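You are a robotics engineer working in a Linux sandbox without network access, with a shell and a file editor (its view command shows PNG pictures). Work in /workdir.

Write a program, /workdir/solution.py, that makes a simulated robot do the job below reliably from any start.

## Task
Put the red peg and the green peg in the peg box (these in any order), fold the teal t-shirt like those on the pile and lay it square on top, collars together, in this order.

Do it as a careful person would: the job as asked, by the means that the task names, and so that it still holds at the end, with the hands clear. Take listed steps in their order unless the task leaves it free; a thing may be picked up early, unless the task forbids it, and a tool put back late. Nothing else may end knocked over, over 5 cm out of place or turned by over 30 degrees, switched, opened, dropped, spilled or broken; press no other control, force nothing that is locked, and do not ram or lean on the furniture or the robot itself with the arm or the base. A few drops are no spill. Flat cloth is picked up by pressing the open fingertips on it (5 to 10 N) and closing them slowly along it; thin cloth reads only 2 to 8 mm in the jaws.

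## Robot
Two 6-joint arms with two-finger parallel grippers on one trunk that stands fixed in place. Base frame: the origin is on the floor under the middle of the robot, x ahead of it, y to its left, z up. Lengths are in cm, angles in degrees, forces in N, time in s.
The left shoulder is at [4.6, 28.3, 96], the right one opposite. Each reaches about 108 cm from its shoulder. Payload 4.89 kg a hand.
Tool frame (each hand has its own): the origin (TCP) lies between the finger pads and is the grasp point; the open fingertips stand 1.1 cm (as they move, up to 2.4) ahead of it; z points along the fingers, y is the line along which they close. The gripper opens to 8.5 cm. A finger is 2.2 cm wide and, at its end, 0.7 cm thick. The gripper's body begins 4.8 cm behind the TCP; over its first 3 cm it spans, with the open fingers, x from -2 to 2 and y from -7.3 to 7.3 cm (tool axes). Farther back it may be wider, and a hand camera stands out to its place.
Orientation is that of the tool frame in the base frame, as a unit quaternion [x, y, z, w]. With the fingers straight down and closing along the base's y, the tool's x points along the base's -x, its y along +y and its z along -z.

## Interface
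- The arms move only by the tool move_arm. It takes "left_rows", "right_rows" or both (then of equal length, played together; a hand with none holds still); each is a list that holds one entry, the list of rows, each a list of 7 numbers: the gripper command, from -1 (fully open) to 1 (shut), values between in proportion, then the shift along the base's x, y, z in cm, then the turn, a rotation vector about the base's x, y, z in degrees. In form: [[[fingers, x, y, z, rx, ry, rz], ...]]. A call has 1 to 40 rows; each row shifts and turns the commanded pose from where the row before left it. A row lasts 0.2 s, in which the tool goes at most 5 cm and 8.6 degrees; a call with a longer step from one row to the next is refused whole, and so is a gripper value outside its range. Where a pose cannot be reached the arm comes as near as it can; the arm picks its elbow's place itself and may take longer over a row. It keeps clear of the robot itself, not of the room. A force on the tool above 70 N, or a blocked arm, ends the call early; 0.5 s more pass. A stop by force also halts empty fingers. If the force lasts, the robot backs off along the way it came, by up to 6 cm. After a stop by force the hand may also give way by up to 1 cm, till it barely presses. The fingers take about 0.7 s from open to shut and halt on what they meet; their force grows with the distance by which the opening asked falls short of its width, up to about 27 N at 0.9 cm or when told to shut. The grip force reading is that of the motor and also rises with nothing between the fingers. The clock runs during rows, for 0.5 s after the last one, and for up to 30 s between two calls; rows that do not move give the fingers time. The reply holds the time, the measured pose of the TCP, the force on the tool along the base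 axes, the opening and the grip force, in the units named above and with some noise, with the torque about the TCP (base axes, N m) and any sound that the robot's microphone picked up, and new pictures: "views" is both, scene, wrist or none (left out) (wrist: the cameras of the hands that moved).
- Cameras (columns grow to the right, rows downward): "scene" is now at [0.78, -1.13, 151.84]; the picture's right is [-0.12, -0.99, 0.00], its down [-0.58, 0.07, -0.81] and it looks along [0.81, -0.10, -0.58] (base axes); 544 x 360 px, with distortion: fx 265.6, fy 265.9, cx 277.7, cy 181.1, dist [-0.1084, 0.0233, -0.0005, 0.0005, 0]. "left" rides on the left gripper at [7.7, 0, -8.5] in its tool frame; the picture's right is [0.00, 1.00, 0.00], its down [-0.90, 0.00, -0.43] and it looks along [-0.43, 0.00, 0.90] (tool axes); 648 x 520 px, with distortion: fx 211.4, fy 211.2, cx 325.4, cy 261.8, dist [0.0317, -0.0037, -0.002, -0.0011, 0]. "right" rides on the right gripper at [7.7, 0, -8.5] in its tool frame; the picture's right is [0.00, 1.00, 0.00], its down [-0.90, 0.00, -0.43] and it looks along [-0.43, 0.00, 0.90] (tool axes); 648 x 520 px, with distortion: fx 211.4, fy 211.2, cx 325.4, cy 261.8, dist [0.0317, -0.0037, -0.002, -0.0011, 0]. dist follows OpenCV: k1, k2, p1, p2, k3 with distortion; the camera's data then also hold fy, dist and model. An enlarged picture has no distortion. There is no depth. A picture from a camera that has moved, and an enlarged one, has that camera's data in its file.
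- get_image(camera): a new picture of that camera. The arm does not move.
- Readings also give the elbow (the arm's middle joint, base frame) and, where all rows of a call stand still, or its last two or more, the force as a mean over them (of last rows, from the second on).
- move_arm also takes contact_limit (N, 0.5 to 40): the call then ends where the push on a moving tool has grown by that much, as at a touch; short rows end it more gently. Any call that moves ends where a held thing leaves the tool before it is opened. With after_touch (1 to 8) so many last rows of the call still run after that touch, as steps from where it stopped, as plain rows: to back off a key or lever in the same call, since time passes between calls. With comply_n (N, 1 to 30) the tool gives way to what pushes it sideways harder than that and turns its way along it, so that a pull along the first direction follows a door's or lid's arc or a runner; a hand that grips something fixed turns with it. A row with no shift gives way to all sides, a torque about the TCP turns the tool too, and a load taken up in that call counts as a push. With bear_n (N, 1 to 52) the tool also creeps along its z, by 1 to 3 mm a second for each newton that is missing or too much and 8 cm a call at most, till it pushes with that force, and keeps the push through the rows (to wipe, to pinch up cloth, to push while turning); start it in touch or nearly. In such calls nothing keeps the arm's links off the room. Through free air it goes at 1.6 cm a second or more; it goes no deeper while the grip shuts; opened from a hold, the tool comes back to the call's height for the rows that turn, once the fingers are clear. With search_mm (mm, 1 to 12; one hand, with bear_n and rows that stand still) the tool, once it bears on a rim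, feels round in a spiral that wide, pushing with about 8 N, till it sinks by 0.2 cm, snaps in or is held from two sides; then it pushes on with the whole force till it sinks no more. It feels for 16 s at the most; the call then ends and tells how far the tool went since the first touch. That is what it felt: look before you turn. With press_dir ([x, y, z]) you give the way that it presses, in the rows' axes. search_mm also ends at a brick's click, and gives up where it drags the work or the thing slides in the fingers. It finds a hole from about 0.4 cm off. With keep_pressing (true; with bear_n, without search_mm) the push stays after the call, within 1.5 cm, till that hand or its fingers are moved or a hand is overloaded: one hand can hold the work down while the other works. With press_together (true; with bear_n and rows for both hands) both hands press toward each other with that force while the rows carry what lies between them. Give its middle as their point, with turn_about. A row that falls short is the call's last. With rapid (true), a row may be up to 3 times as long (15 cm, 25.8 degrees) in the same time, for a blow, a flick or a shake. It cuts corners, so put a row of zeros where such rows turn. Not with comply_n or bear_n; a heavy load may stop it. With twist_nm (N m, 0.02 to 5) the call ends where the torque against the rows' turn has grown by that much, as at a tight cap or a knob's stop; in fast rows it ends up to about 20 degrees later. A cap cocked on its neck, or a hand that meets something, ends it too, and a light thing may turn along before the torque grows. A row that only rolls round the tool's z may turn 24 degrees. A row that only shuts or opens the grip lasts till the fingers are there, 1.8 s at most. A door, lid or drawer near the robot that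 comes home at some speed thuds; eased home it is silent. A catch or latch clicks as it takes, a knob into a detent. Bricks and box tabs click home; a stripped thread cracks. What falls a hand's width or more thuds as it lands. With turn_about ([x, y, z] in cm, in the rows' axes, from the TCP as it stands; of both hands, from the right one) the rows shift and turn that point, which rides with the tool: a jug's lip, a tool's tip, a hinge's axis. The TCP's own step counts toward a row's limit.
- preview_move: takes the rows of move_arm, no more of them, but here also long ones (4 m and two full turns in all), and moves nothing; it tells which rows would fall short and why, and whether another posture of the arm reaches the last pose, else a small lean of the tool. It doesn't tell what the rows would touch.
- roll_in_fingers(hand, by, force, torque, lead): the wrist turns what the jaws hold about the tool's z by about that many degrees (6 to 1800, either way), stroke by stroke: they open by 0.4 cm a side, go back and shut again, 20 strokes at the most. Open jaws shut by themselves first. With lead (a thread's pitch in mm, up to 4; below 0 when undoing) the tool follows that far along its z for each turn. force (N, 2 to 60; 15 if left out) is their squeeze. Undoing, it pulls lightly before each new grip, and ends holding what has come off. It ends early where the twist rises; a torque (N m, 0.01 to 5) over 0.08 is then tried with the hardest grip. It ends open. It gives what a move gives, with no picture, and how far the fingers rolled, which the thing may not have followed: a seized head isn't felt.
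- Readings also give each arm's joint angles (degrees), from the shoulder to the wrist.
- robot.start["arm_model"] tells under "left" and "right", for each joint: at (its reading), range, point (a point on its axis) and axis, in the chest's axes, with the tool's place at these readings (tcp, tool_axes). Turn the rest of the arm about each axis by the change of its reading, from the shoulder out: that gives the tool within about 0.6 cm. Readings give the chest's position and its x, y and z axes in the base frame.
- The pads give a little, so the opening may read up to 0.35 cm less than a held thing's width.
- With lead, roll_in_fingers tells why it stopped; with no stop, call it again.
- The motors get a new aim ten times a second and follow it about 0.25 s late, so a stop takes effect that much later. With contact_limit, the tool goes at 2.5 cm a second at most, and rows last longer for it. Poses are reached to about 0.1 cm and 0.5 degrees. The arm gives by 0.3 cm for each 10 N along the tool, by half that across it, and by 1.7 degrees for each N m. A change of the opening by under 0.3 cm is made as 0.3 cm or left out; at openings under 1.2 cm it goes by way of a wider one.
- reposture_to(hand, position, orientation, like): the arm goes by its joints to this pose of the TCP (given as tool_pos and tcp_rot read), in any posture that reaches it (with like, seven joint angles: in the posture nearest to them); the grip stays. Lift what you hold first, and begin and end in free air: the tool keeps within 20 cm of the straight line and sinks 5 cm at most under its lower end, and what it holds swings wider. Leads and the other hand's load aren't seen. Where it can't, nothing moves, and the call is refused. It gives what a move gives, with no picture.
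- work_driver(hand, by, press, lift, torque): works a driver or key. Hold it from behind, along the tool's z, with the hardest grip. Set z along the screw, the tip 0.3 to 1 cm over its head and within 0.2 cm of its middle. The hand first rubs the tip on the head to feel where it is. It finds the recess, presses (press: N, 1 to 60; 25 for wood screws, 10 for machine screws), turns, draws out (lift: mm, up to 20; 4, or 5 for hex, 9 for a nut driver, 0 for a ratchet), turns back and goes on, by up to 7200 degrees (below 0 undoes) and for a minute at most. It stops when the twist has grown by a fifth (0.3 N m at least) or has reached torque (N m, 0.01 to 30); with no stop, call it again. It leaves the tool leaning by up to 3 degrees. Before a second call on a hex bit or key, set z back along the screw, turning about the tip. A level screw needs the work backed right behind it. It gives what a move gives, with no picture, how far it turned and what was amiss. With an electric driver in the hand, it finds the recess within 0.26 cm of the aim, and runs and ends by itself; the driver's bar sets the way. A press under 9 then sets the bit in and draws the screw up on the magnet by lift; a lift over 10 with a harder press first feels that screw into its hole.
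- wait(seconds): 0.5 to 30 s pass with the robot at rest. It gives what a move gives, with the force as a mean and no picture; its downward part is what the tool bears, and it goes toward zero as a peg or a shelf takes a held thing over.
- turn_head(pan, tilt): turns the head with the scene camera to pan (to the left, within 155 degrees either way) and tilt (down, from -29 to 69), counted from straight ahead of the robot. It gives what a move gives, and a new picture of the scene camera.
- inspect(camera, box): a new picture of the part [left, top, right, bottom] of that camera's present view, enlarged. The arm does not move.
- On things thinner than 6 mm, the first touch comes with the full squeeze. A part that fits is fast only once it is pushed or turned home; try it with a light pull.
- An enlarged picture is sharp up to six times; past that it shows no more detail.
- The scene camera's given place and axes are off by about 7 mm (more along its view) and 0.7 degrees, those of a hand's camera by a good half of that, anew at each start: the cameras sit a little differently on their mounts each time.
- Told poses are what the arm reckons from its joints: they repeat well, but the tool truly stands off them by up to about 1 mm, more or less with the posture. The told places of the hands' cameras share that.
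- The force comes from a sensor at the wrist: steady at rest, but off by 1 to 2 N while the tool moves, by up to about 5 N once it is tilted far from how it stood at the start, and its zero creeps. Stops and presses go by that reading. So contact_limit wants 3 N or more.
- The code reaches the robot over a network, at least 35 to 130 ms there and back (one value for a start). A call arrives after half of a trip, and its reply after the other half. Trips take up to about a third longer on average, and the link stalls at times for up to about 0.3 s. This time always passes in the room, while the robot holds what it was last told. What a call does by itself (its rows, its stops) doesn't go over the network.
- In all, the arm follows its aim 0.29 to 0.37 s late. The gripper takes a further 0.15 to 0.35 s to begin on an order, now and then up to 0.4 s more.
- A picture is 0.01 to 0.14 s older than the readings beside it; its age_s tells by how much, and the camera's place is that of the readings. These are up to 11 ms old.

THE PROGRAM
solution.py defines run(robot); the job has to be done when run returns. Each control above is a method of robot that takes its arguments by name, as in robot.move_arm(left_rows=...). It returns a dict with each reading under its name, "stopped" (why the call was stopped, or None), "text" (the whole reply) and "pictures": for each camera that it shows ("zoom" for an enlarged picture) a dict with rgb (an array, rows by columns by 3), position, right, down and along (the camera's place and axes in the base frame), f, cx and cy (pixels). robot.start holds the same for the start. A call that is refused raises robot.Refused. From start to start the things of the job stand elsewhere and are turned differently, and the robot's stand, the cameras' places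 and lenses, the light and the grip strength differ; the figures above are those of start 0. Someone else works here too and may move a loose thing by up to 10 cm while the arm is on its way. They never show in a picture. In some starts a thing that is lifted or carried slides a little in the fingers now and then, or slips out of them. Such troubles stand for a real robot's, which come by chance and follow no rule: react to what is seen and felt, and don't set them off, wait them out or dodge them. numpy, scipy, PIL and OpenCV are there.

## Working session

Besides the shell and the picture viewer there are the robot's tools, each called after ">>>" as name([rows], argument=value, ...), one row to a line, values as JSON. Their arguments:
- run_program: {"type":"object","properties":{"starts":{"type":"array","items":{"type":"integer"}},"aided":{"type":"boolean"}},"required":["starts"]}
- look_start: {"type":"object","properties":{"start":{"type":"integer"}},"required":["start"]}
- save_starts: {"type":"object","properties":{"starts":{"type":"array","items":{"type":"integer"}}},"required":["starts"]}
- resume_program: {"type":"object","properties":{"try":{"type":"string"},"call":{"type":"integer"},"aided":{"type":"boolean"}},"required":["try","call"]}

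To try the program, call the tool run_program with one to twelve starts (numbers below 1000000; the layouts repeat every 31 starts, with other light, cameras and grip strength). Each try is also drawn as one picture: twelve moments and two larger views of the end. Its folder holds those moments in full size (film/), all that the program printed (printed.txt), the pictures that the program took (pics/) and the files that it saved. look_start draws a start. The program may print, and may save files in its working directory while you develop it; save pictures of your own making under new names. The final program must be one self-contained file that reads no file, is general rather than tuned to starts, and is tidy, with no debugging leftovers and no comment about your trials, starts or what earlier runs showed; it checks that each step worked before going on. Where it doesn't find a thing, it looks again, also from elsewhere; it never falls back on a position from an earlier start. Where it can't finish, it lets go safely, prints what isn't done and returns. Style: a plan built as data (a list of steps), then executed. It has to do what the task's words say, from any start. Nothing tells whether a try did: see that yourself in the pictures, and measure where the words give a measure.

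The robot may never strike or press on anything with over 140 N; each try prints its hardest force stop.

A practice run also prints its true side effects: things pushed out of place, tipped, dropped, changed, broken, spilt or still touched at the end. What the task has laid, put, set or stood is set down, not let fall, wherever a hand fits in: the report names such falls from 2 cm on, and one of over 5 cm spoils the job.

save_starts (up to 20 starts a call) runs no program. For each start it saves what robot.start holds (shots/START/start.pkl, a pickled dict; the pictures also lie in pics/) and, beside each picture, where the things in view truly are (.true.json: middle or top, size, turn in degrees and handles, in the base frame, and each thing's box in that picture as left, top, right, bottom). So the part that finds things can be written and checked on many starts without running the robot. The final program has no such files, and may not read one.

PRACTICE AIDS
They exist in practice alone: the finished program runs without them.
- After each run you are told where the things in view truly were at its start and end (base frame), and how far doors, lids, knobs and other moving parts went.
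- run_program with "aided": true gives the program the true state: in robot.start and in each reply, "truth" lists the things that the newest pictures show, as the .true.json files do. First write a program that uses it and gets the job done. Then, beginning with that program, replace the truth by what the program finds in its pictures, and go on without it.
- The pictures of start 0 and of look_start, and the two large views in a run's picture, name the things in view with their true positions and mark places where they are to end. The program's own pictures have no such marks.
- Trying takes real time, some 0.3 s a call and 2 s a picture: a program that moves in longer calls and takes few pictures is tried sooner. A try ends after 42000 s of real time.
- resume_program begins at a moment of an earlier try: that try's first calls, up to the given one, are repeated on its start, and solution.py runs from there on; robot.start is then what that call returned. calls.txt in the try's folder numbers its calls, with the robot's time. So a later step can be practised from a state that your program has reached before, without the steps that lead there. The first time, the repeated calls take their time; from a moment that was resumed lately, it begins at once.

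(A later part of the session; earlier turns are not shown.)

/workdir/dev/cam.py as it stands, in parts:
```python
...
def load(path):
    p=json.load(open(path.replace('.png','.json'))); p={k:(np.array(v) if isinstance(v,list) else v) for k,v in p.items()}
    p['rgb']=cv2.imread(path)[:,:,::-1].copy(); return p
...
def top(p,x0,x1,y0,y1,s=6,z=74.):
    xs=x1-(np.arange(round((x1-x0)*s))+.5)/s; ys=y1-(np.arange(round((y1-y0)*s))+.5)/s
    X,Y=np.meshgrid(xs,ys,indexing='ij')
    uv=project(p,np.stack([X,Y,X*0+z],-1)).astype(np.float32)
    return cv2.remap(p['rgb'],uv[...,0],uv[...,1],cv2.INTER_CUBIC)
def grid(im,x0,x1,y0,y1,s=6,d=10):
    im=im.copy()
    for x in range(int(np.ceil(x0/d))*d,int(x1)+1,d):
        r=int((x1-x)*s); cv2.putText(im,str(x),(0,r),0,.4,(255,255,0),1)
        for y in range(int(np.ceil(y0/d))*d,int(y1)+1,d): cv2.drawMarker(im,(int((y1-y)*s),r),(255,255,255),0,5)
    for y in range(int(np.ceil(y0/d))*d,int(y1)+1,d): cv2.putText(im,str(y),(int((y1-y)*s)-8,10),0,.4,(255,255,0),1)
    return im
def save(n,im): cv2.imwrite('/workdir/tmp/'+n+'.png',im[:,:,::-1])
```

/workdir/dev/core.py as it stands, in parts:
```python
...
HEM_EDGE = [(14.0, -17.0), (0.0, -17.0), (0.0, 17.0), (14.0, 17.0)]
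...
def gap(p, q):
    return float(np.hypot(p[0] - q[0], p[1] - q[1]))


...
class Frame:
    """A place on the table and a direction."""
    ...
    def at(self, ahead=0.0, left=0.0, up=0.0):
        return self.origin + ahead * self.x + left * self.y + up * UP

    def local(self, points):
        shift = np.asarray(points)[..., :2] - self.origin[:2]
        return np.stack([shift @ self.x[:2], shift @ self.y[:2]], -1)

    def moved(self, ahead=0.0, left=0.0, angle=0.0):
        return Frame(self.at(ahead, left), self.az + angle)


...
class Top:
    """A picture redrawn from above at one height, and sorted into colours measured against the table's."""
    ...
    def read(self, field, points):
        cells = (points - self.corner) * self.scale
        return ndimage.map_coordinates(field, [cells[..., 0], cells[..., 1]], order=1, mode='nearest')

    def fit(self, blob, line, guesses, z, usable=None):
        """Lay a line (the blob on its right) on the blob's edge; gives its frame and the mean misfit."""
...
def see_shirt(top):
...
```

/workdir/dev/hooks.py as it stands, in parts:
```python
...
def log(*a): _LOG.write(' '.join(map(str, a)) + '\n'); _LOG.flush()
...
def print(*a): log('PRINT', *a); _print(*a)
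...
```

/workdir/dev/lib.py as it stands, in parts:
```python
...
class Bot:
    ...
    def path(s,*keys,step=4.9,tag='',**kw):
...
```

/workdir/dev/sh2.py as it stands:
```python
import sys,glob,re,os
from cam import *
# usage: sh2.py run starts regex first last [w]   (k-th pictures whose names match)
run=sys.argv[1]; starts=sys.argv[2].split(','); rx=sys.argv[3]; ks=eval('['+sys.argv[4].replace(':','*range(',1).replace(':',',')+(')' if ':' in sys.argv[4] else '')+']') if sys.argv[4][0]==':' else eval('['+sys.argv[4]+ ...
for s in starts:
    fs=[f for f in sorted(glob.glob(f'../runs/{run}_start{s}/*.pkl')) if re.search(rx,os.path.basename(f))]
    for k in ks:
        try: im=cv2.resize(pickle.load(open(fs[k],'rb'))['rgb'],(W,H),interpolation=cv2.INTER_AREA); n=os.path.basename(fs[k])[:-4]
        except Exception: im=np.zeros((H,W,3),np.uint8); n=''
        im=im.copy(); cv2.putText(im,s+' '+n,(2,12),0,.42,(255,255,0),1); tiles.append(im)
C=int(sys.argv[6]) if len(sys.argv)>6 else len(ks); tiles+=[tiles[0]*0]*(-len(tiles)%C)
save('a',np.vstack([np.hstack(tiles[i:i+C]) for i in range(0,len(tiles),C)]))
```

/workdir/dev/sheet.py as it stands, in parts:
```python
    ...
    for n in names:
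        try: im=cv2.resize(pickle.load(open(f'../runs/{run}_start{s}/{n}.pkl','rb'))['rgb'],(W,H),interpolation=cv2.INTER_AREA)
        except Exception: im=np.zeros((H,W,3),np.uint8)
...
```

```bash
cd /workdir/dev
rm -f ../tmp/a.png; python3 sh2.py 013 4,0,11,2,9 'z_lay_by_hem|fit_shirt' 0,1,2,3,4 290
```

```text
(no output)
```

View /workdir/tmp/a.png

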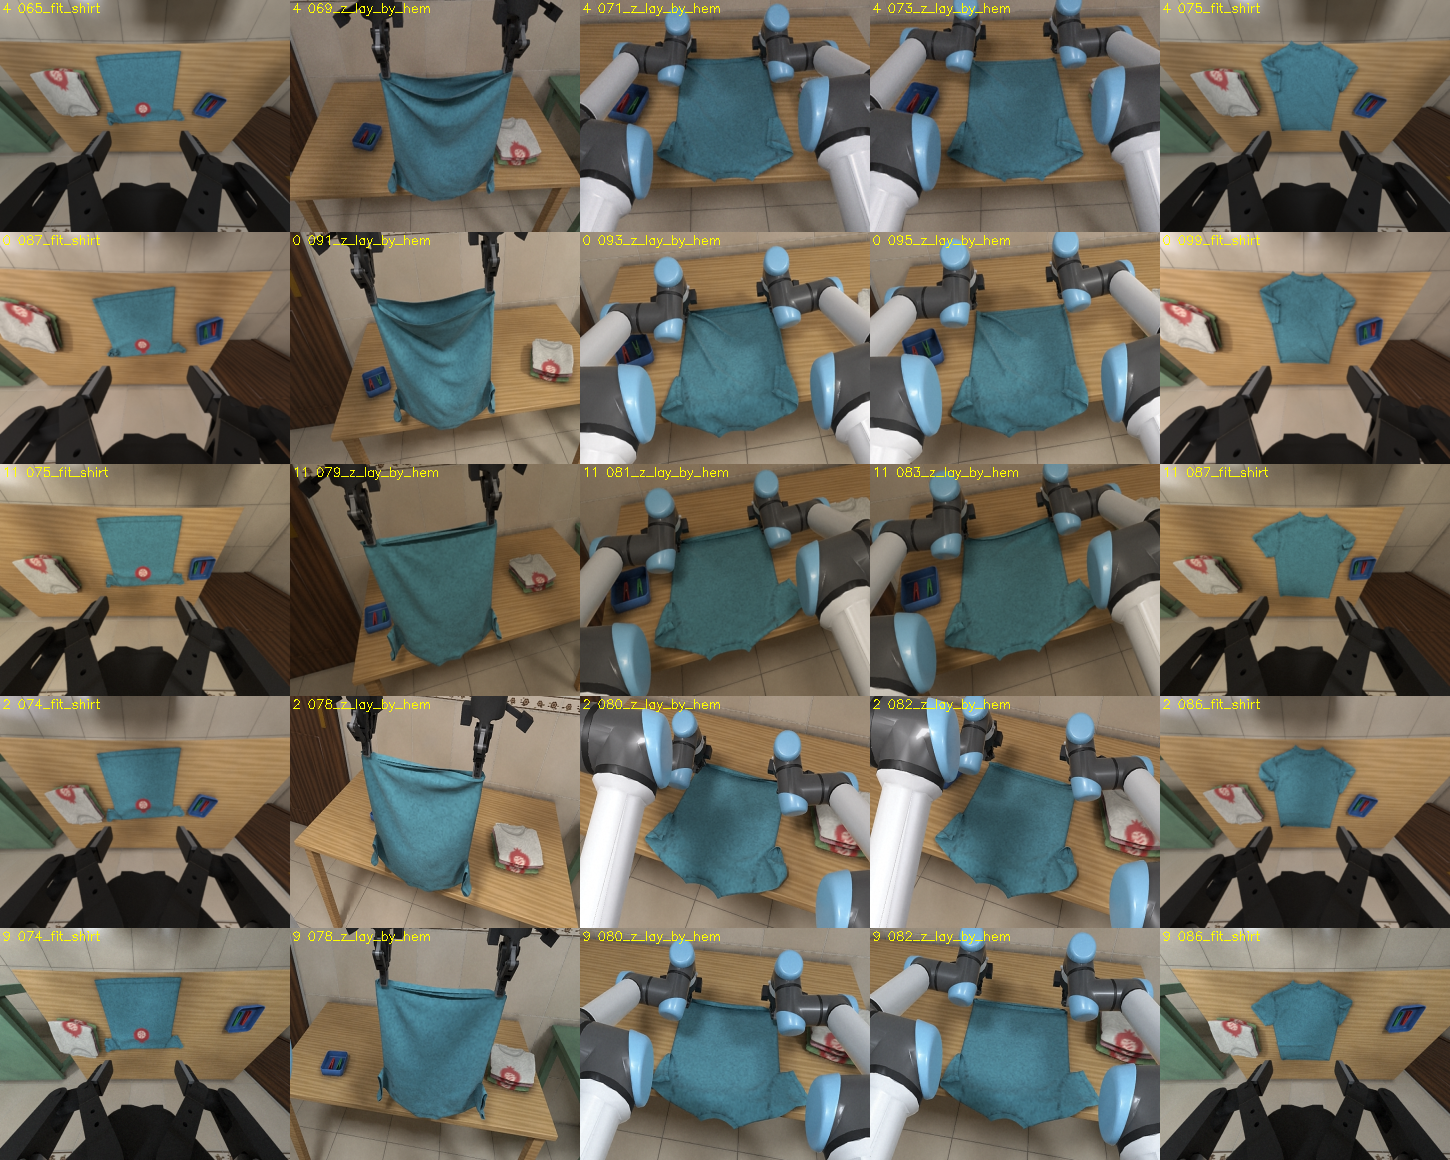

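```bash
cd /workdir/dev; rm -f ../tmp/a.png; python3 sh2.py 013 4,0,11,2,9 'z_fold_in' 0,1,2,3,4 290; for s in 0 11 2 9; do echo == $s; sed -n '/STEP fold its/,/STEP bring/p' ../runs/013_start$s/log.txt | grep -v "PIC" | cut -c1-130 | grep -v ZOOM; done
```

```text
== 0
STEP fold its sides in call 99
   fold_in (1,36.00,16.67)
101 fold_in.pinch n8 t186.1 r2247 l[102.8,18.0,76.8] F[0.0,-1.0,0.0] o0.41  
102 fold_sides.fold_in n9 t188.7 r2308 l[102.6,7.4,77.7] F[-0.0,0.0,-1.0] o3.51  
   fold_in (-1,36.00,17.09)
105 fold_in.pinch n8 t196.8 r2416 r[100.1,-14.1,76.8] F[0.0,1.0,3.0] o0.20  
106 fold_sides.fold_in n9 t199.4 r2483 r[100.4,-2.7,77.6] F[0.0,0.0,0.0] o3.51  
   fold_in (1,13,19.93)
109 fold_in.pinch n8 t211.2 r2756 l[83.2,21.7,76.8] F[1.0,-0.0,6.0] o0.29  
110 fold_sides.fold_in n13 t214.6 r2843 l[82.8,4.6,77.3] F[1.0,0.0,0.0] o3.57  
   fold_in (-1,13,18.31)
113 fold_in.pinch n8 t221.5 r2963 r[82.5,-14.9,76.8] F[1.0,1.0,6.0] o0.20  
114 fold_sides.fold_in n12 t224.7 r3040 r[82.6,-1.1,77.2] F[0.0,-1.0,0.0] o3.48  
   fit (F([69.9,4.4],-2),0.80)
   fold_in (-1,41.00,14.44)
PRINT (ignored) fold_sides the shirt's side is out of reach
STEP fold it in half call 117
119 fold_half.pinch n8 t239.9 r3296 l[73.3,13.8,76.9] F[1.0,0.0,3.0] o0.32 r[72.8,-5.2,77.0] F[0.0,0.0,4.0] o0.32  
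120 fold_half n11 t242.8 r3366 l[63.4,14.2,94.3] F[1.0,0.0,-1.0] o0.29 r[62.6,-5.0,94.2] F[1.0,0.0,0.0] o0.32  
123 fold_half n11 t246.1 r3450 l[95.6,13.1,79.0] F[1.0,0.0,-0.0] o0.29 r[95.0,-6.2,78.9] F[-0.0,0.0,1.0] o0.32  
125 fold_half n7 t248.4 r3520 l[98.9,13.0,78.3] F[1.0,0.0,-2.0] o4.00 r[98.2,-6.3,78.3] F[-0.0,-0.0,1.0] o4.03  
PRINT (ignored) measure_packet the fold is not square
STEP bring the pile within reach call 128
== 11
STEP fold its sides in call 87
   fold_in (1,36.00,17.08)
89 fold_in.pinch n8 t153.4 r1759 l[100.3,11.6,76.8] F[-0.0,1.0,3.0] o0.31  
90 fold_sides.fold_in n9 t155.8 r1829 l[99.5,-0.3,77.6] F[-1.0,2.0,2.0] o3.53  
   fold_in (-1,36.00,17.00)
93 fold_in.pinch n8 t163.3 r1952 r[100.1,-21.0,76.9] F[1.0,1.0,2.0] o0.20  
94 fold_sides.fold_in n9 t165.8 r2013 r[101.0,-9.6,77.7] F[0.0,0.0,0.0] o3.47  
   fold_in (1,10,20.66)
97 fold_in.pinch n8 t173.5 r2158 l[77.8,16.7,76.6] F[1.0,-1.0,4.0] o0.25  
98 fold_sides.fold_in n13 t176.8 r2247 l[76.6,-2.0,77.4] F[0.0,0.0,0.0] o3.53  
   fold_in (-1,10,25.21)
101 fold_in.pinch n8 t183.1 r2329 r[74.7,-27.4,76.6] F[0.0,1.0,0.0] o0.00  
PRINT fold its sides in: a hand has no cloth
102 let_go n3 t184.3 r2350 l[45.0,51.9,107.2] F[1.0,0.0,0.0] o4.51 r[74.6,-27.4,76.3] F[0.0,0.0,1.0] o4.51  
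STEP push the pile back call 103
STEP put the box back call 103
   see box R([89.6,26.4],5,12.8x10.7) err [0.1,-0.2] -1 tilt 0 z 75.7
107 restore_box.move_box n8 t191.7 r2392 l[83.6,25.8,78.5] F[0.0,0.0,1.0] o3.44  
108 restore_box.move_box n3 t193.5 r2400 l[83.6,25.8,78.6] F[0.0,-0.0,1.0] o0.28  
109 restore_box.move_box n16 t197.4 r2477 l[83.5,-2.3,78.8] F[1.0,1.0,-0.0] o0.28  
110 restore_box.move_box n2 t199.0 r2513 l[83.4,-2.3,78.8] F[1.0,0.0,0.0] o3.00  
   see box R([89.7,-1.9],6,13.7x11.0) err [-0.2,-0.7] 0 tilt 0 z 75.7
STEP take the hands clear call 112
PRINT Not done: fold its sides in; fold it in half; bring the pile within reach; lay the shirt on the pile
== 2
STEP fold its sides in call 86
   fold_in (1,36.00,16.84)
88 fold_in.pinch n8 t158.2 r2247 l[96.8,37.4,76.8] F[-0.0,0.0,4.0] o0.56  
89 fold_sides.fold_in n9 t160.8 r2311 l[96.2,26.7,77.3] F[0.0,1.0,0.0] o3.52  
   fold_in (-1,36.00,16.70)
92 fold_in.pinch n8 t171.6 r2583 l[94.9,5.6,76.9] F[0.0,0.0,4.0] o0.36  
93 fold_sides.fold_in n9 t174.2 r2690 l[95.4,15.9,77.5] F[0.0,-0.0,1.0] o3.56  
   fold_in (1,13,19.73)
96 fold_in.pinch n8 t180.5 r2839 l[74.1,41.4,76.9] F[1.0,-1.0,9.0] o0.36  
97 fold_sides.fold_in n13 t183.9 r2937 l[73.2,24.9,77.2] F[0.0,1.0,1.0] o3.48  
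   fold_in (-1,13,22.85)
100 fold_in.pinch n8 t190.0 r3059 l[72.2,0.5,76.7] F[0.0,1.0,4.0] o0.00  
PRINT fold its sides in: a hand has no cloth
101 let_go n3 t191.4 r3089 l[72.1,0.4,76.4] F[-0.0,-0.0,5.0] o4.56 r[45.0,-52.1,107.0] F[-0.0,0.0,-0.0] o4.52  
STEP push the pile back call 102
   fit (F([87.4,-16.8],6),0.69)
   track R([87.4,-16.8],6,23.5x21.7) err [-0.7,-0.4] -2 tilt 0 z 79.2
106 restore_pile n8 t200.7 r3137 r[88.0,-31.3,76.4] F[-0.0,1.0,-0.0] o7.44  
   fit (F([87.4,-16.3],7),0.70)
   track R([87.4,-16.3],7,23.5x21.7) err [-0.5,-0.6] -2 tilt 0 z 79.2
110 restore_pile n8 t209.5 r3157 r[87.5,-31.3,76.4] F[-0.0,1.0,-0.0] o7.51  
   fit (F([87.3,-16.2],7),0.68)
   track R([87.3,-16.2],7,23.5x21.7) err [-0.6,-0.6] -2 tilt 0 z 79.2
STEP put the box back call 112
STEP take the hands clear call 112
PRINT Not done: fold its sides in; fold it in half; bring the pile within reach; lay the shirt on the pile
== 9
STEP fold its sides in call 86
   fold_in (1,36.00,16.82)
88 fold_in.pinch n8 t172.1 r2578 l[102.4,17.7,76.8] F[1.0,-1.0,3.0] o0.32  
89 fold_sides.fold_in n9 t174.7 r2649 l[102.2,6.5,77.5] F[0.0,-0.0,0.0] o3.52  
   fold_in (-1,36.00,16.94)
92 fold_in.pinch n8 t182.0 r2766 r[100.6,-14.4,76.8] F[-0.0,-0.0,4.0] o0.24  
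93 fold_sides.fold_in n9 t184.5 r2832 r[100.9,-3.0,77.5] F[-0.0,-1.0,1.0] o3.55  
   fold_in (1,16,19.28)
96 fold_in.pinch n8 t191.9 r2954 l[87.8,20.5,76.8] F[-1.0,-1.0,4.0] o0.27  
97 fold_sides.fold_in n13 t195.2 r3039 l[87.3,4.4,77.2] F[-0.0,0.0,-0.0] o3.49  
   fold_in (-1,16,23.71)
100 fold_in.pinch n8 t202.5 r3160 r[86.5,-20.9,76.7] F[-0.0,0.0,4.0] o0.15  
101 fold_sides.fold_in n16 t206.4 r3265 r[87.1,4.2,77.5] F[-1.0,-0.0,1.0] o3.49  
   fit (F([71.7,2.0],-2),0.49)
   fold_in (1,41.00,16.49)
PRINT (ignored) fold_sides the shirt's side is out of reach
STEP fold it in half call 104
106 fold_half.pinch n8 t221.5 r3561 l[75.2,11.5,76.8] F[-0.0,-0.0,3.0] o0.32 r[74.8,-7.7,77.0] F[0.0,-0.0,6.0] o0.36  
107 fold_half n11 t224.4 r3665 l[63.8,11.9,94.2] F[-0.0,-0.0,-0.0] o0.20 r[63.1,-7.3,94.1] F[-1.0,0.0,2.0] o0.36  
110 fold_half n11 t227.6 r3769 l[94.9,10.9,78.8] F[-0.0,-0.0,0.0] o0.20 r[94.5,-8.3,78.8] F[-2.0,1.0,2.0] o0.36  
112 fold_half n7 t229.8 r3836 l[98.2,10.9,78.3] F[-0.0,-1.0,-0.0] o4.00 r[97.6,-8.4,78.3] F[-1.0,-0.0,2.0] o3.96  
PRINT (ignored) measure_packet the fold is not square
STEP bring the pile within reach call 115
```

View /workdir/tmp/a.png

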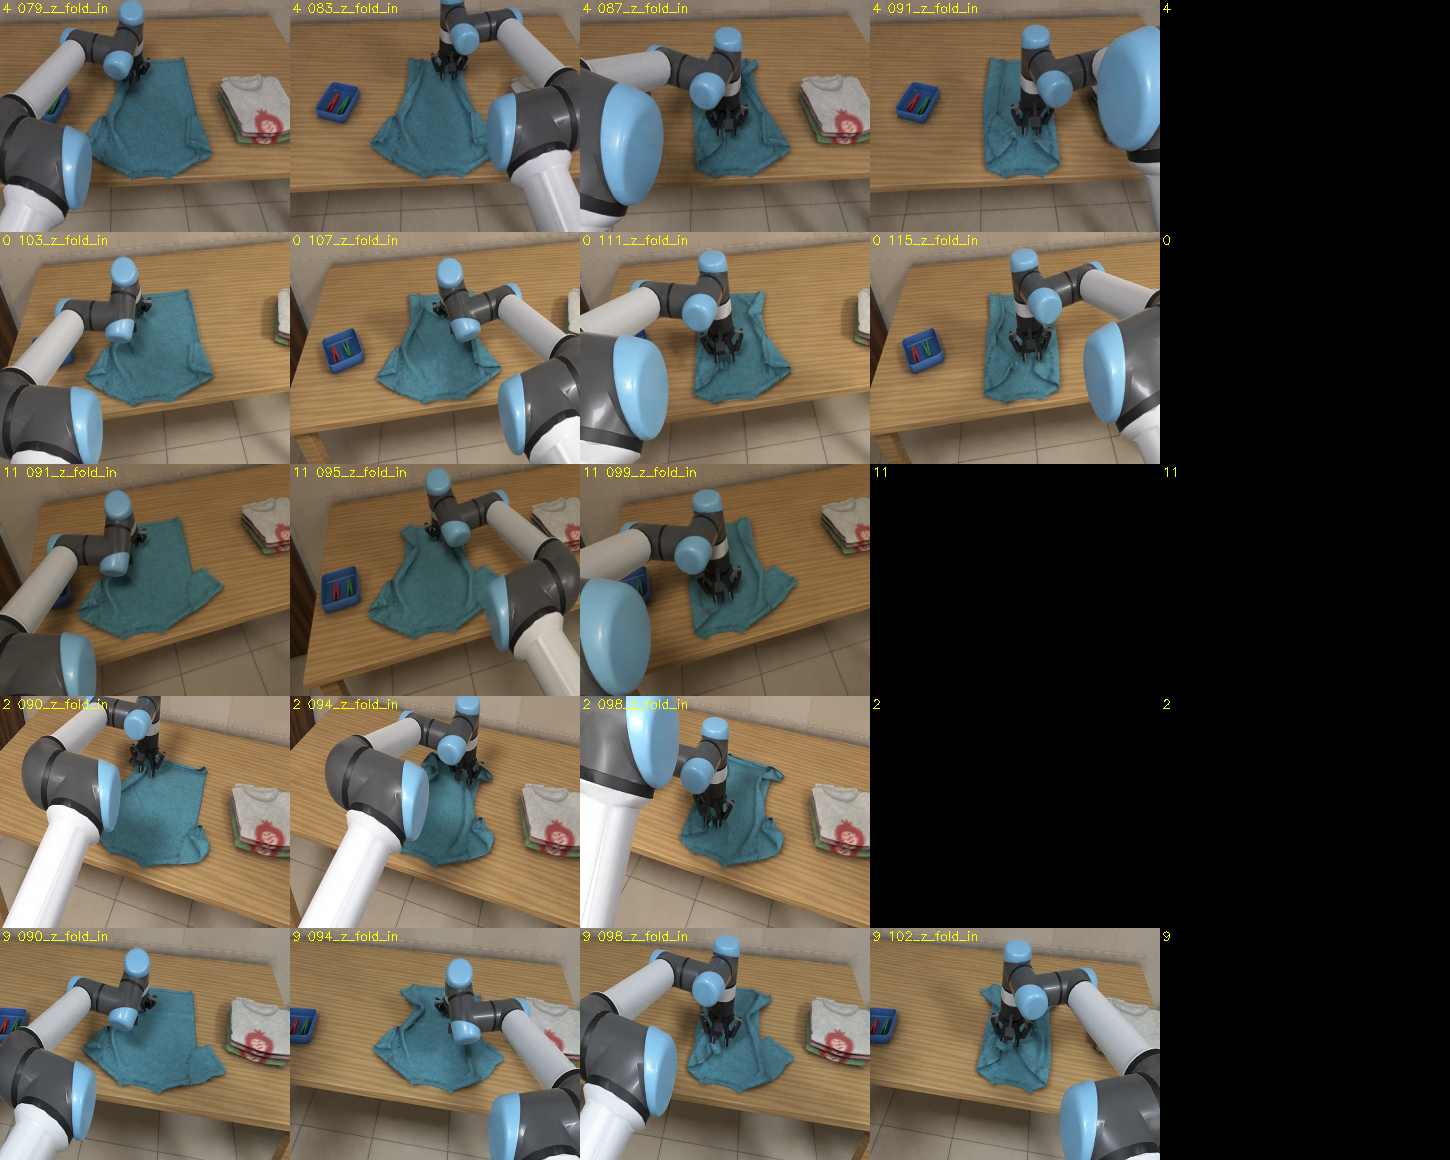

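```bash
cd /workdir/dev; cat > tv2.py <<'E'
import sys,glob,re,os
from cam import *
# usage: tv2.py run starts regex idx u0 u1 v0 v1 scale [cols] [z]  (top views in the lane's frame)
run=sys.argv[1]; starts=sys.argv[2].split(','); rx=sys.argv[3]; ks=eval('['+sys.argv[4]+']'); u0,u1,v0,v1,S=map(float,sys.argv[5:10]); S=int(S); tiles=[]
Z=float(sys.argv[11]) if len(sys.argv)>11 else 74.6
for s in starts:
    d=f'../runs/{run}_start{s}'; m=re.search(r'lane F\(\[([-\d.]+),([-\d.]+)\]',open(d+'/log.txt').read()); x,y=round(float(m[1])),round(float(m[2])); b=(x+u0,x+u1,y+v0,y+v1)
    fs=[f for f in sorted(glob.glob(d+'/*.pkl')) if re.search(rx,os.path.basename(f))]
    for k in ks:
        try:
            im=top(pickle.load(open(fs[k],'rb')),*b,s=S,z=Z).copy(); n=os.path.basename(fs[k])[:-4]; im=np.clip(im*(150/np.percentile(im,60)*.8),0,255).astype(np.uint8)
            for u in range(int(np.ceil(u0/5)*5),int(u1),5):
                for v in range(int(np.ceil(v0/5)*5),int(v1),5): cv2.circle(im,(int((v1-v)*S),int((u1-u)*S)),1+(u==0 or v==0),(255,255,255),-1)
        except Exception as e: im=np.zeros((int((u1-u0)*S),int((v1-v0)*S),3),np.uint8); n=''
        cv2.putText(im,s+' '+n,(2,12),0,.42,(0,0,0),1); tiles.append(im)
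C=int(sys.argv[10]) if len(sys.argv)>10 else len(ks); tiles+=[tiles[0]*0]*(-len(tiles)%C)
save('a',np.vstack([np.hstack(tiles[i:i+C]) for i in range(0,len(tiles),C)]))
E
rm -f ../tmp/a.png; python3 tv2.py 013 4,0,9 '\d_(fit_shirt|measure_packet)' 1,2,3 -3 52 -28 28 8
```

```text
(no output)
```

View /workdir/tmp/a.png

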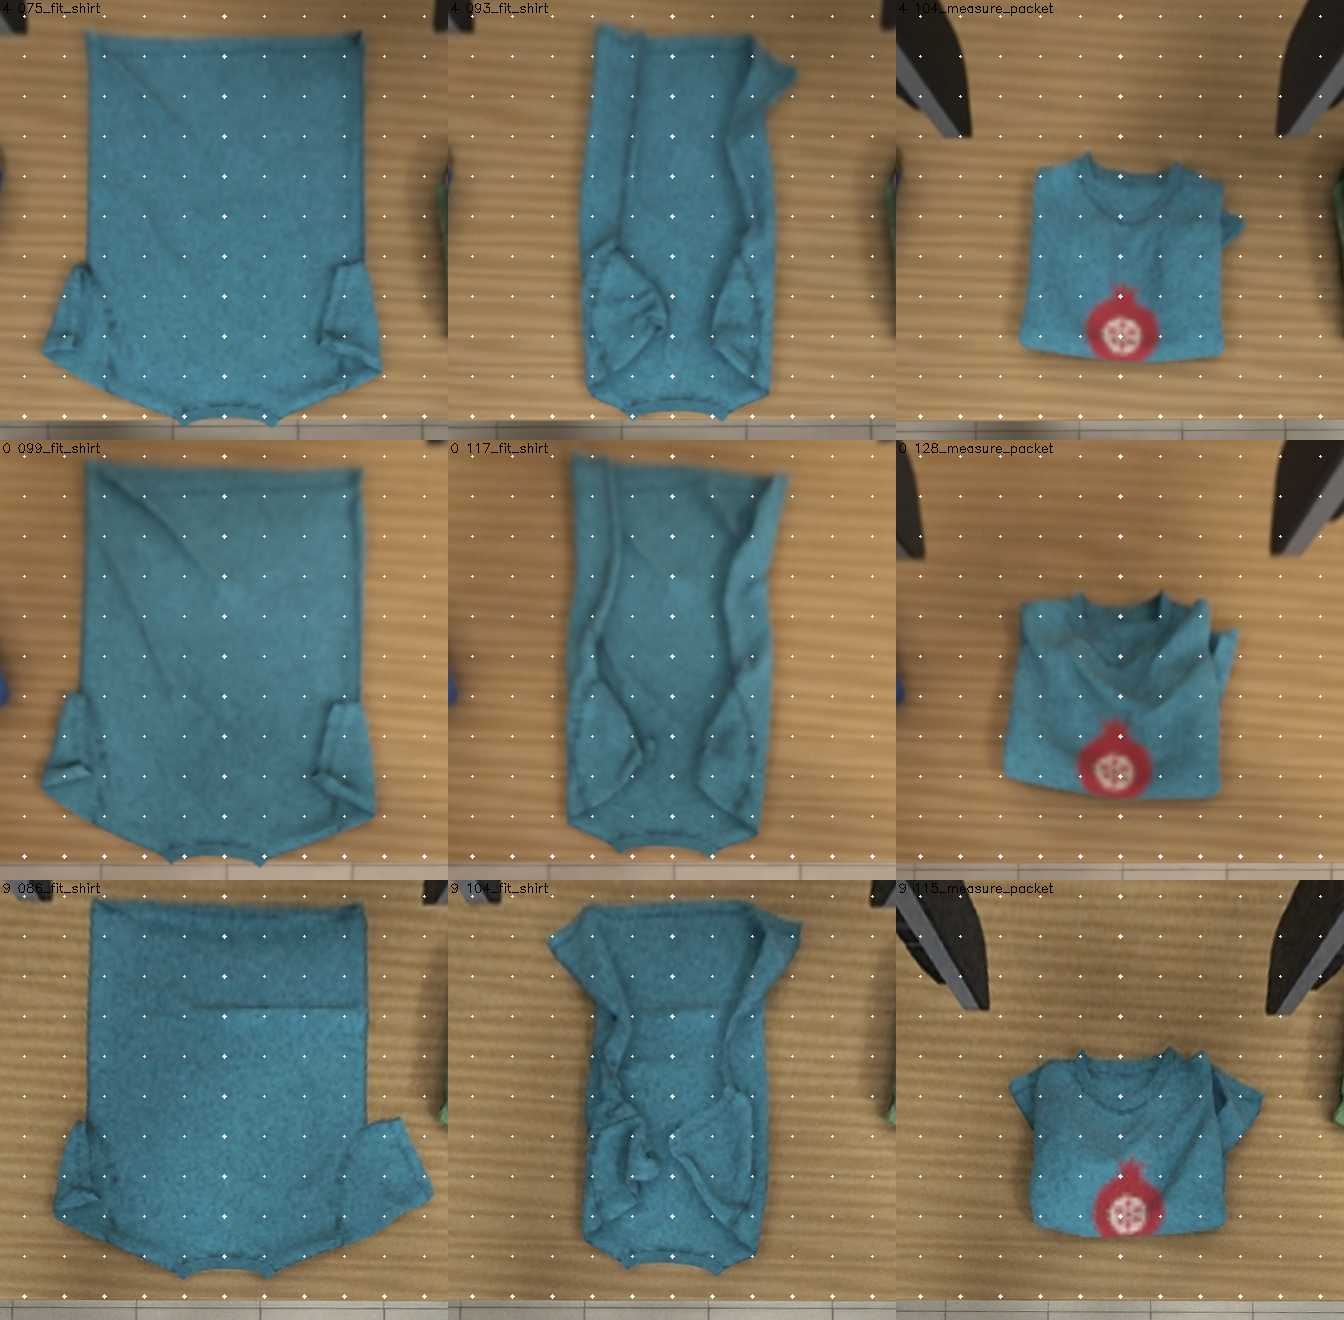

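```bash
cd /workdir/dev; rm -f ../tmp/a.png; python3 sh2.py 013 4,0,9 'z_fold_half|z_stack|check_stack' 0,1,3,4,6 300;  grep -E "PIC.*(fit_shirt|measure|check)" ../runs/013_start4/log.txt | cut -c1-190; for s in 0 9; do sed -n '/STEP lay the/,/STEP push/p' ../runs/013_start$s/log.txt | grep -v "PIC" | cut -c1-130 | grep -v ZOOM; done
```

```text
65 PIC 065_fit_shirt right t0.0 [[60.3,7.7,75.0],[62.3,-27.3,75.2],[98.4,-29.5,76.4],[97.3,15.4,74.7]] [86.6,-8.9,74.2] 77.8
75 PIC 075_fit_shirt right t0.0 [[106.3,11.0,75.2],[104.9,-23.0,75.5],[67.3,-19.0,75.6],[66.7,13.7,76.2]] [58.3,-6.3,74.2] 76.6
93 PIC 093_fit_shirt right t0.0 [[105.5,-2.8,75.7],[101.4,-21.4,75.3],[67.9,-15.8,75.1],[68.9,-5.3,75.7]] [59.0,-6.5,74.2] 77.6
104 PIC 104_measure_packet right t0.0 [[87.4,-2.4,75.3],[82.4,-21.2,75.5],[80.2,-15.3,76.1],[79.0,-2.0,74.7]] [89.2,-7.4,74.4] 77.7
120 PIC 120_measure_packet right t0.0 [[87.4,-2.4,75.3],[82.4,-21.2,75.5],[80.2,-15.3,76.1],[79.0,-2.0,74.7]] [89.2,-7.4,74.4] 77.7
130 PIC 130_check_stack right t0.0 [[55.8,-20.7,56.3],[64.1,-20.1,74.7],[57.4,-47.3,74.5],[57.6,-25.3,75.4]] [74.1,-35.5,80.4] 84.7
STEP lay the shirt on the pile call 137
PRINT (ignored) measure_packet the fold is not square
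141 stack.pinch n8 t275.6 r3837 l[99.8,9.5,77.0] F[2.0,1.0,1.0] o0.23 r[98.0,-8.0,77.2] F[-1.0,2.0,8.0] o0.29  
142 stack n11 t278.5 r3920 l[85.8,11.2,107.1] F[2.0,0.0,-3.0] o0.20 r[83.7,-6.5,107.0] F[0.0,0.0,1.0] o0.29  
144 stack n31 t285.6 r4119 l[83.4,-20.4,84.4] F[2.0,-0.0,-2.0] o0.20 r[83.5,-37.3,84.8] F[-0.0,-0.0,1.0] o0.29  
146 stack n7 t287.9 r4179 l[86.7,-20.3,84.5] F[2.0,-1.0,-2.0] o4.00 r[86.9,-37.3,84.9] F[0.0,0.0,1.0] o3.97  
PRINT (ignored) check_stack the shirt is not square on the pile
STEP push the pile back call 149
STEP lay the shirt on the pile call 122
PRINT (ignored) measure_packet the fold is not square
126 stack.pinch n8 t255.6 r4085 l[97.3,8.9,76.9] F[-0.0,-1.0,2.0] o0.41 r[97.9,-8.8,77.1] F[-3.0,0.0,10.0] o0.41  
127 stack n10 t258.3 r4157 l[82.9,8.4,104.8] F[0.0,-1.0,-1.0] o0.36 r[83.6,-9.4,104.4] F[-1.0,-0.0,2.0] o0.36  
129 stack n26 t264.4 r4323 l[82.9,-21.9,84.4] F[-0.0,-1.0,-1.0] o0.36 r[81.8,-38.8,84.9] F[-1.0,0.0,2.0] o0.36  
131 stack n7 t266.7 r4375 l[86.2,-22.0,84.3] F[0.0,-1.0,-0.0] o3.96 r[85.3,-38.9,84.9] F[-0.0,0.0,2.0] o3.96  
PRINT (ignored) check_stack the shirt is not square on the pile
STEP push the pile back call 134
```

View /workdir/tmp/a.png

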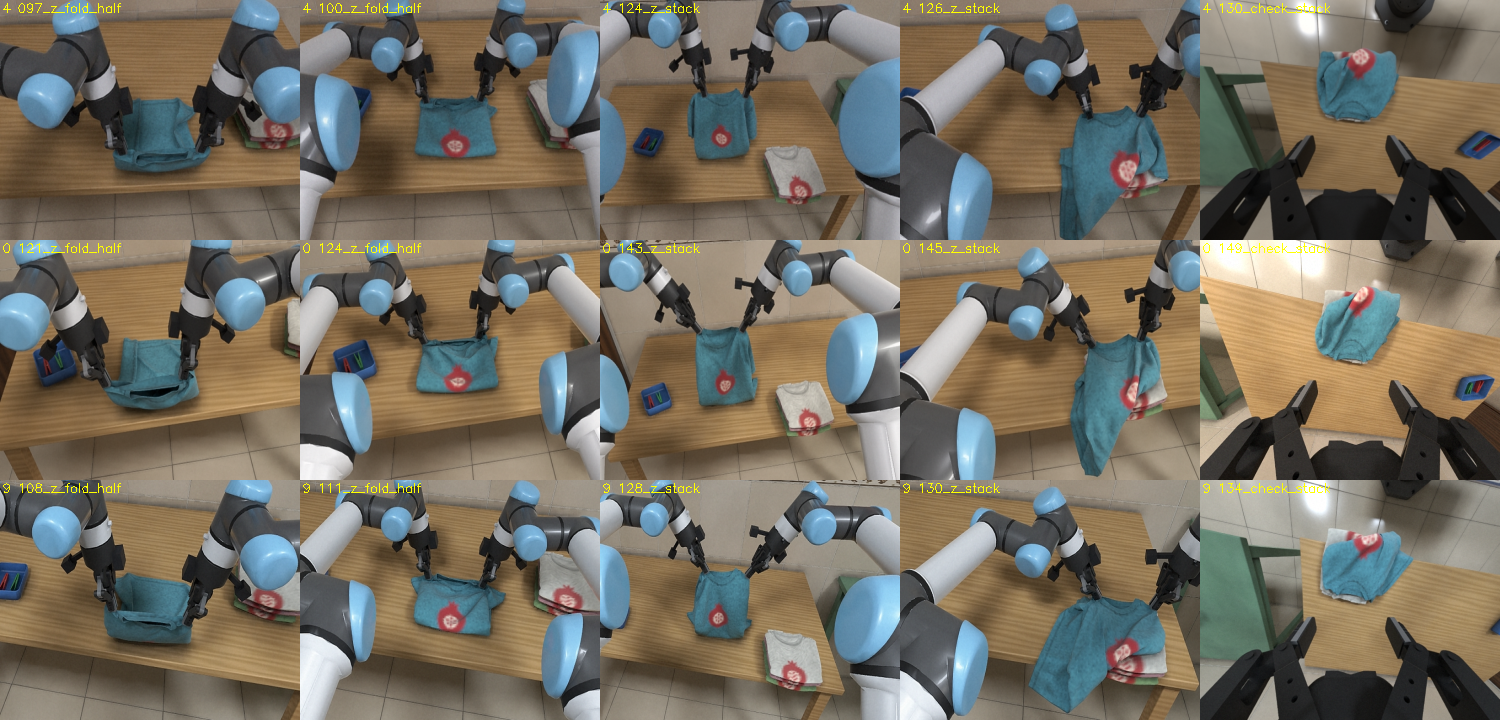

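```bash
cd /workdir/dev; sed -n '76,96p' ../runs/013_start4/calls.txt | cut -c1-110; python3 - <<'E'
from core import *
import glob,pickle,re
for s in (4,0,11,2,9):
    d=f'../runs/013_start{s}'; m=re.search(r'lane F\(\[([-\d.]+),([-\d.]+)\]',open(d+'/log.txt').read()); L=Frame((float(m[1]),float(m[2]),74),0)
    p=pickle.load(open(sorted(glob.glob(d+'/*_fit_shirt.pkl'))[1],'rb')); top=Top(p,L.at(22),74.4,scale=6); blob=see_shirt(top)
    t=[t for t in p['truth'] if 'teal' in t['name']][0]; c=np.array(t['own_corners']); n=np.array(t['neck'])
    H,mis=top.fit(blob,HEM_EDGE,[L.moved(a,0,180) for a in (45,47,49)],74); P=H.local(top.grid[blob])
    print(s,'hem fit',H.origin.round(1),round(H.az),round(mis,2),'true',c[:2,:2].mean(0),'neck-hem',round(gap(n,c[:2].mean(0)),1),'prof',[round(np.mean([P[np.abs(P[:,1]-k*a)<.3,0].max() for k in (1,-1)]),1).item() for a in (0,3,4.5,5.5,7,8.5,10,12,14.4)],'w',np.ptp(P[np.abs(P[:,0]-12)<1,1]).round(1))
print(t)
E
```

```text
76 128.0 s move_arm
77 131.7 s move_arm
78 134.2 s move_arm
79 134.3 s inspect
80 137.9 s move_arm
81 141.8 s move_arm
82 144.3 s move_arm
83 144.4 s inspect
84 147.8 s move_arm
85 156.1 s move_arm
86 159.4 s move_arm
87 159.5 s inspect
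88 162.7 s move_arm
89 166.6 s move_arm
90 169.8 s move_arm
91 169.8 s inspect
92 172.0 s move_arm
93 172.1 s get_image
94 174.7 s move_arm
95 188.6 s move_arm
96 191.5 s move_arm
4 hem fit [105.3  -6.3  74. ] -180 0.15 true [105.6  -6. ] neck-hem 47.3 prof [47.4, 47.7, 48.1, 48.5, 47.5, 46.8, 46.3, 45.3, 44.3] w 34.0
0 hem fit [116.4   2.   74. ] 179 0.21 true [116.3    2.25] neck-hem 47.5 prof [48.3, 48.5, 48.9, 49.3, 48.4, 47.7, 47.2, 46.3, 45.3] w 34.5
11 hem fit [113.   -5.8  74. ] 176 0.29 true [113.4   -4.55] neck-hem 47.6 prof [47.0, 47.4, 47.9, 47.9, 47.6, 46.6, 46.0, 45.2, 44.2] w 34.9
2 hem fit [106.5  20.9  74. ] 176 0.21 true [105.25  21.6 ] neck-hem 43.9 prof [44.9, 45.2, 45.5, 45.5, 45.3, 44.4, 43.8, 42.9, 41.9] w 34.7
9 hem fit [117.8   1.3  74. ] 178 0.18 true [118.45   2.2 ] neck-hem 46.4 prof [45.3, 45.7, 46.1, 46.1, 45.7, 44.8, 44.2, 43.3, 42.3] w 34.7
{'name': 'teal t-shirt', 'centre': [93.8, 2.0, 74.3], 'corners': [[81.0, -23.9, 74.4], [118.7, -14.8, 74.6], [118.8, 19.3, 74.9], [78.4, 23.7, 74.7]], 'top_z': 76.5, 'own_corners': [[118.8, 19.3, 74.9], [118.1, -14.9, 75.4], [81.0, -23.9, 74.4], [80.6, 19.6, 76.5]], 'lies_open': 0.96, 'neck': [72.0, 2.2, 74.2]}
```

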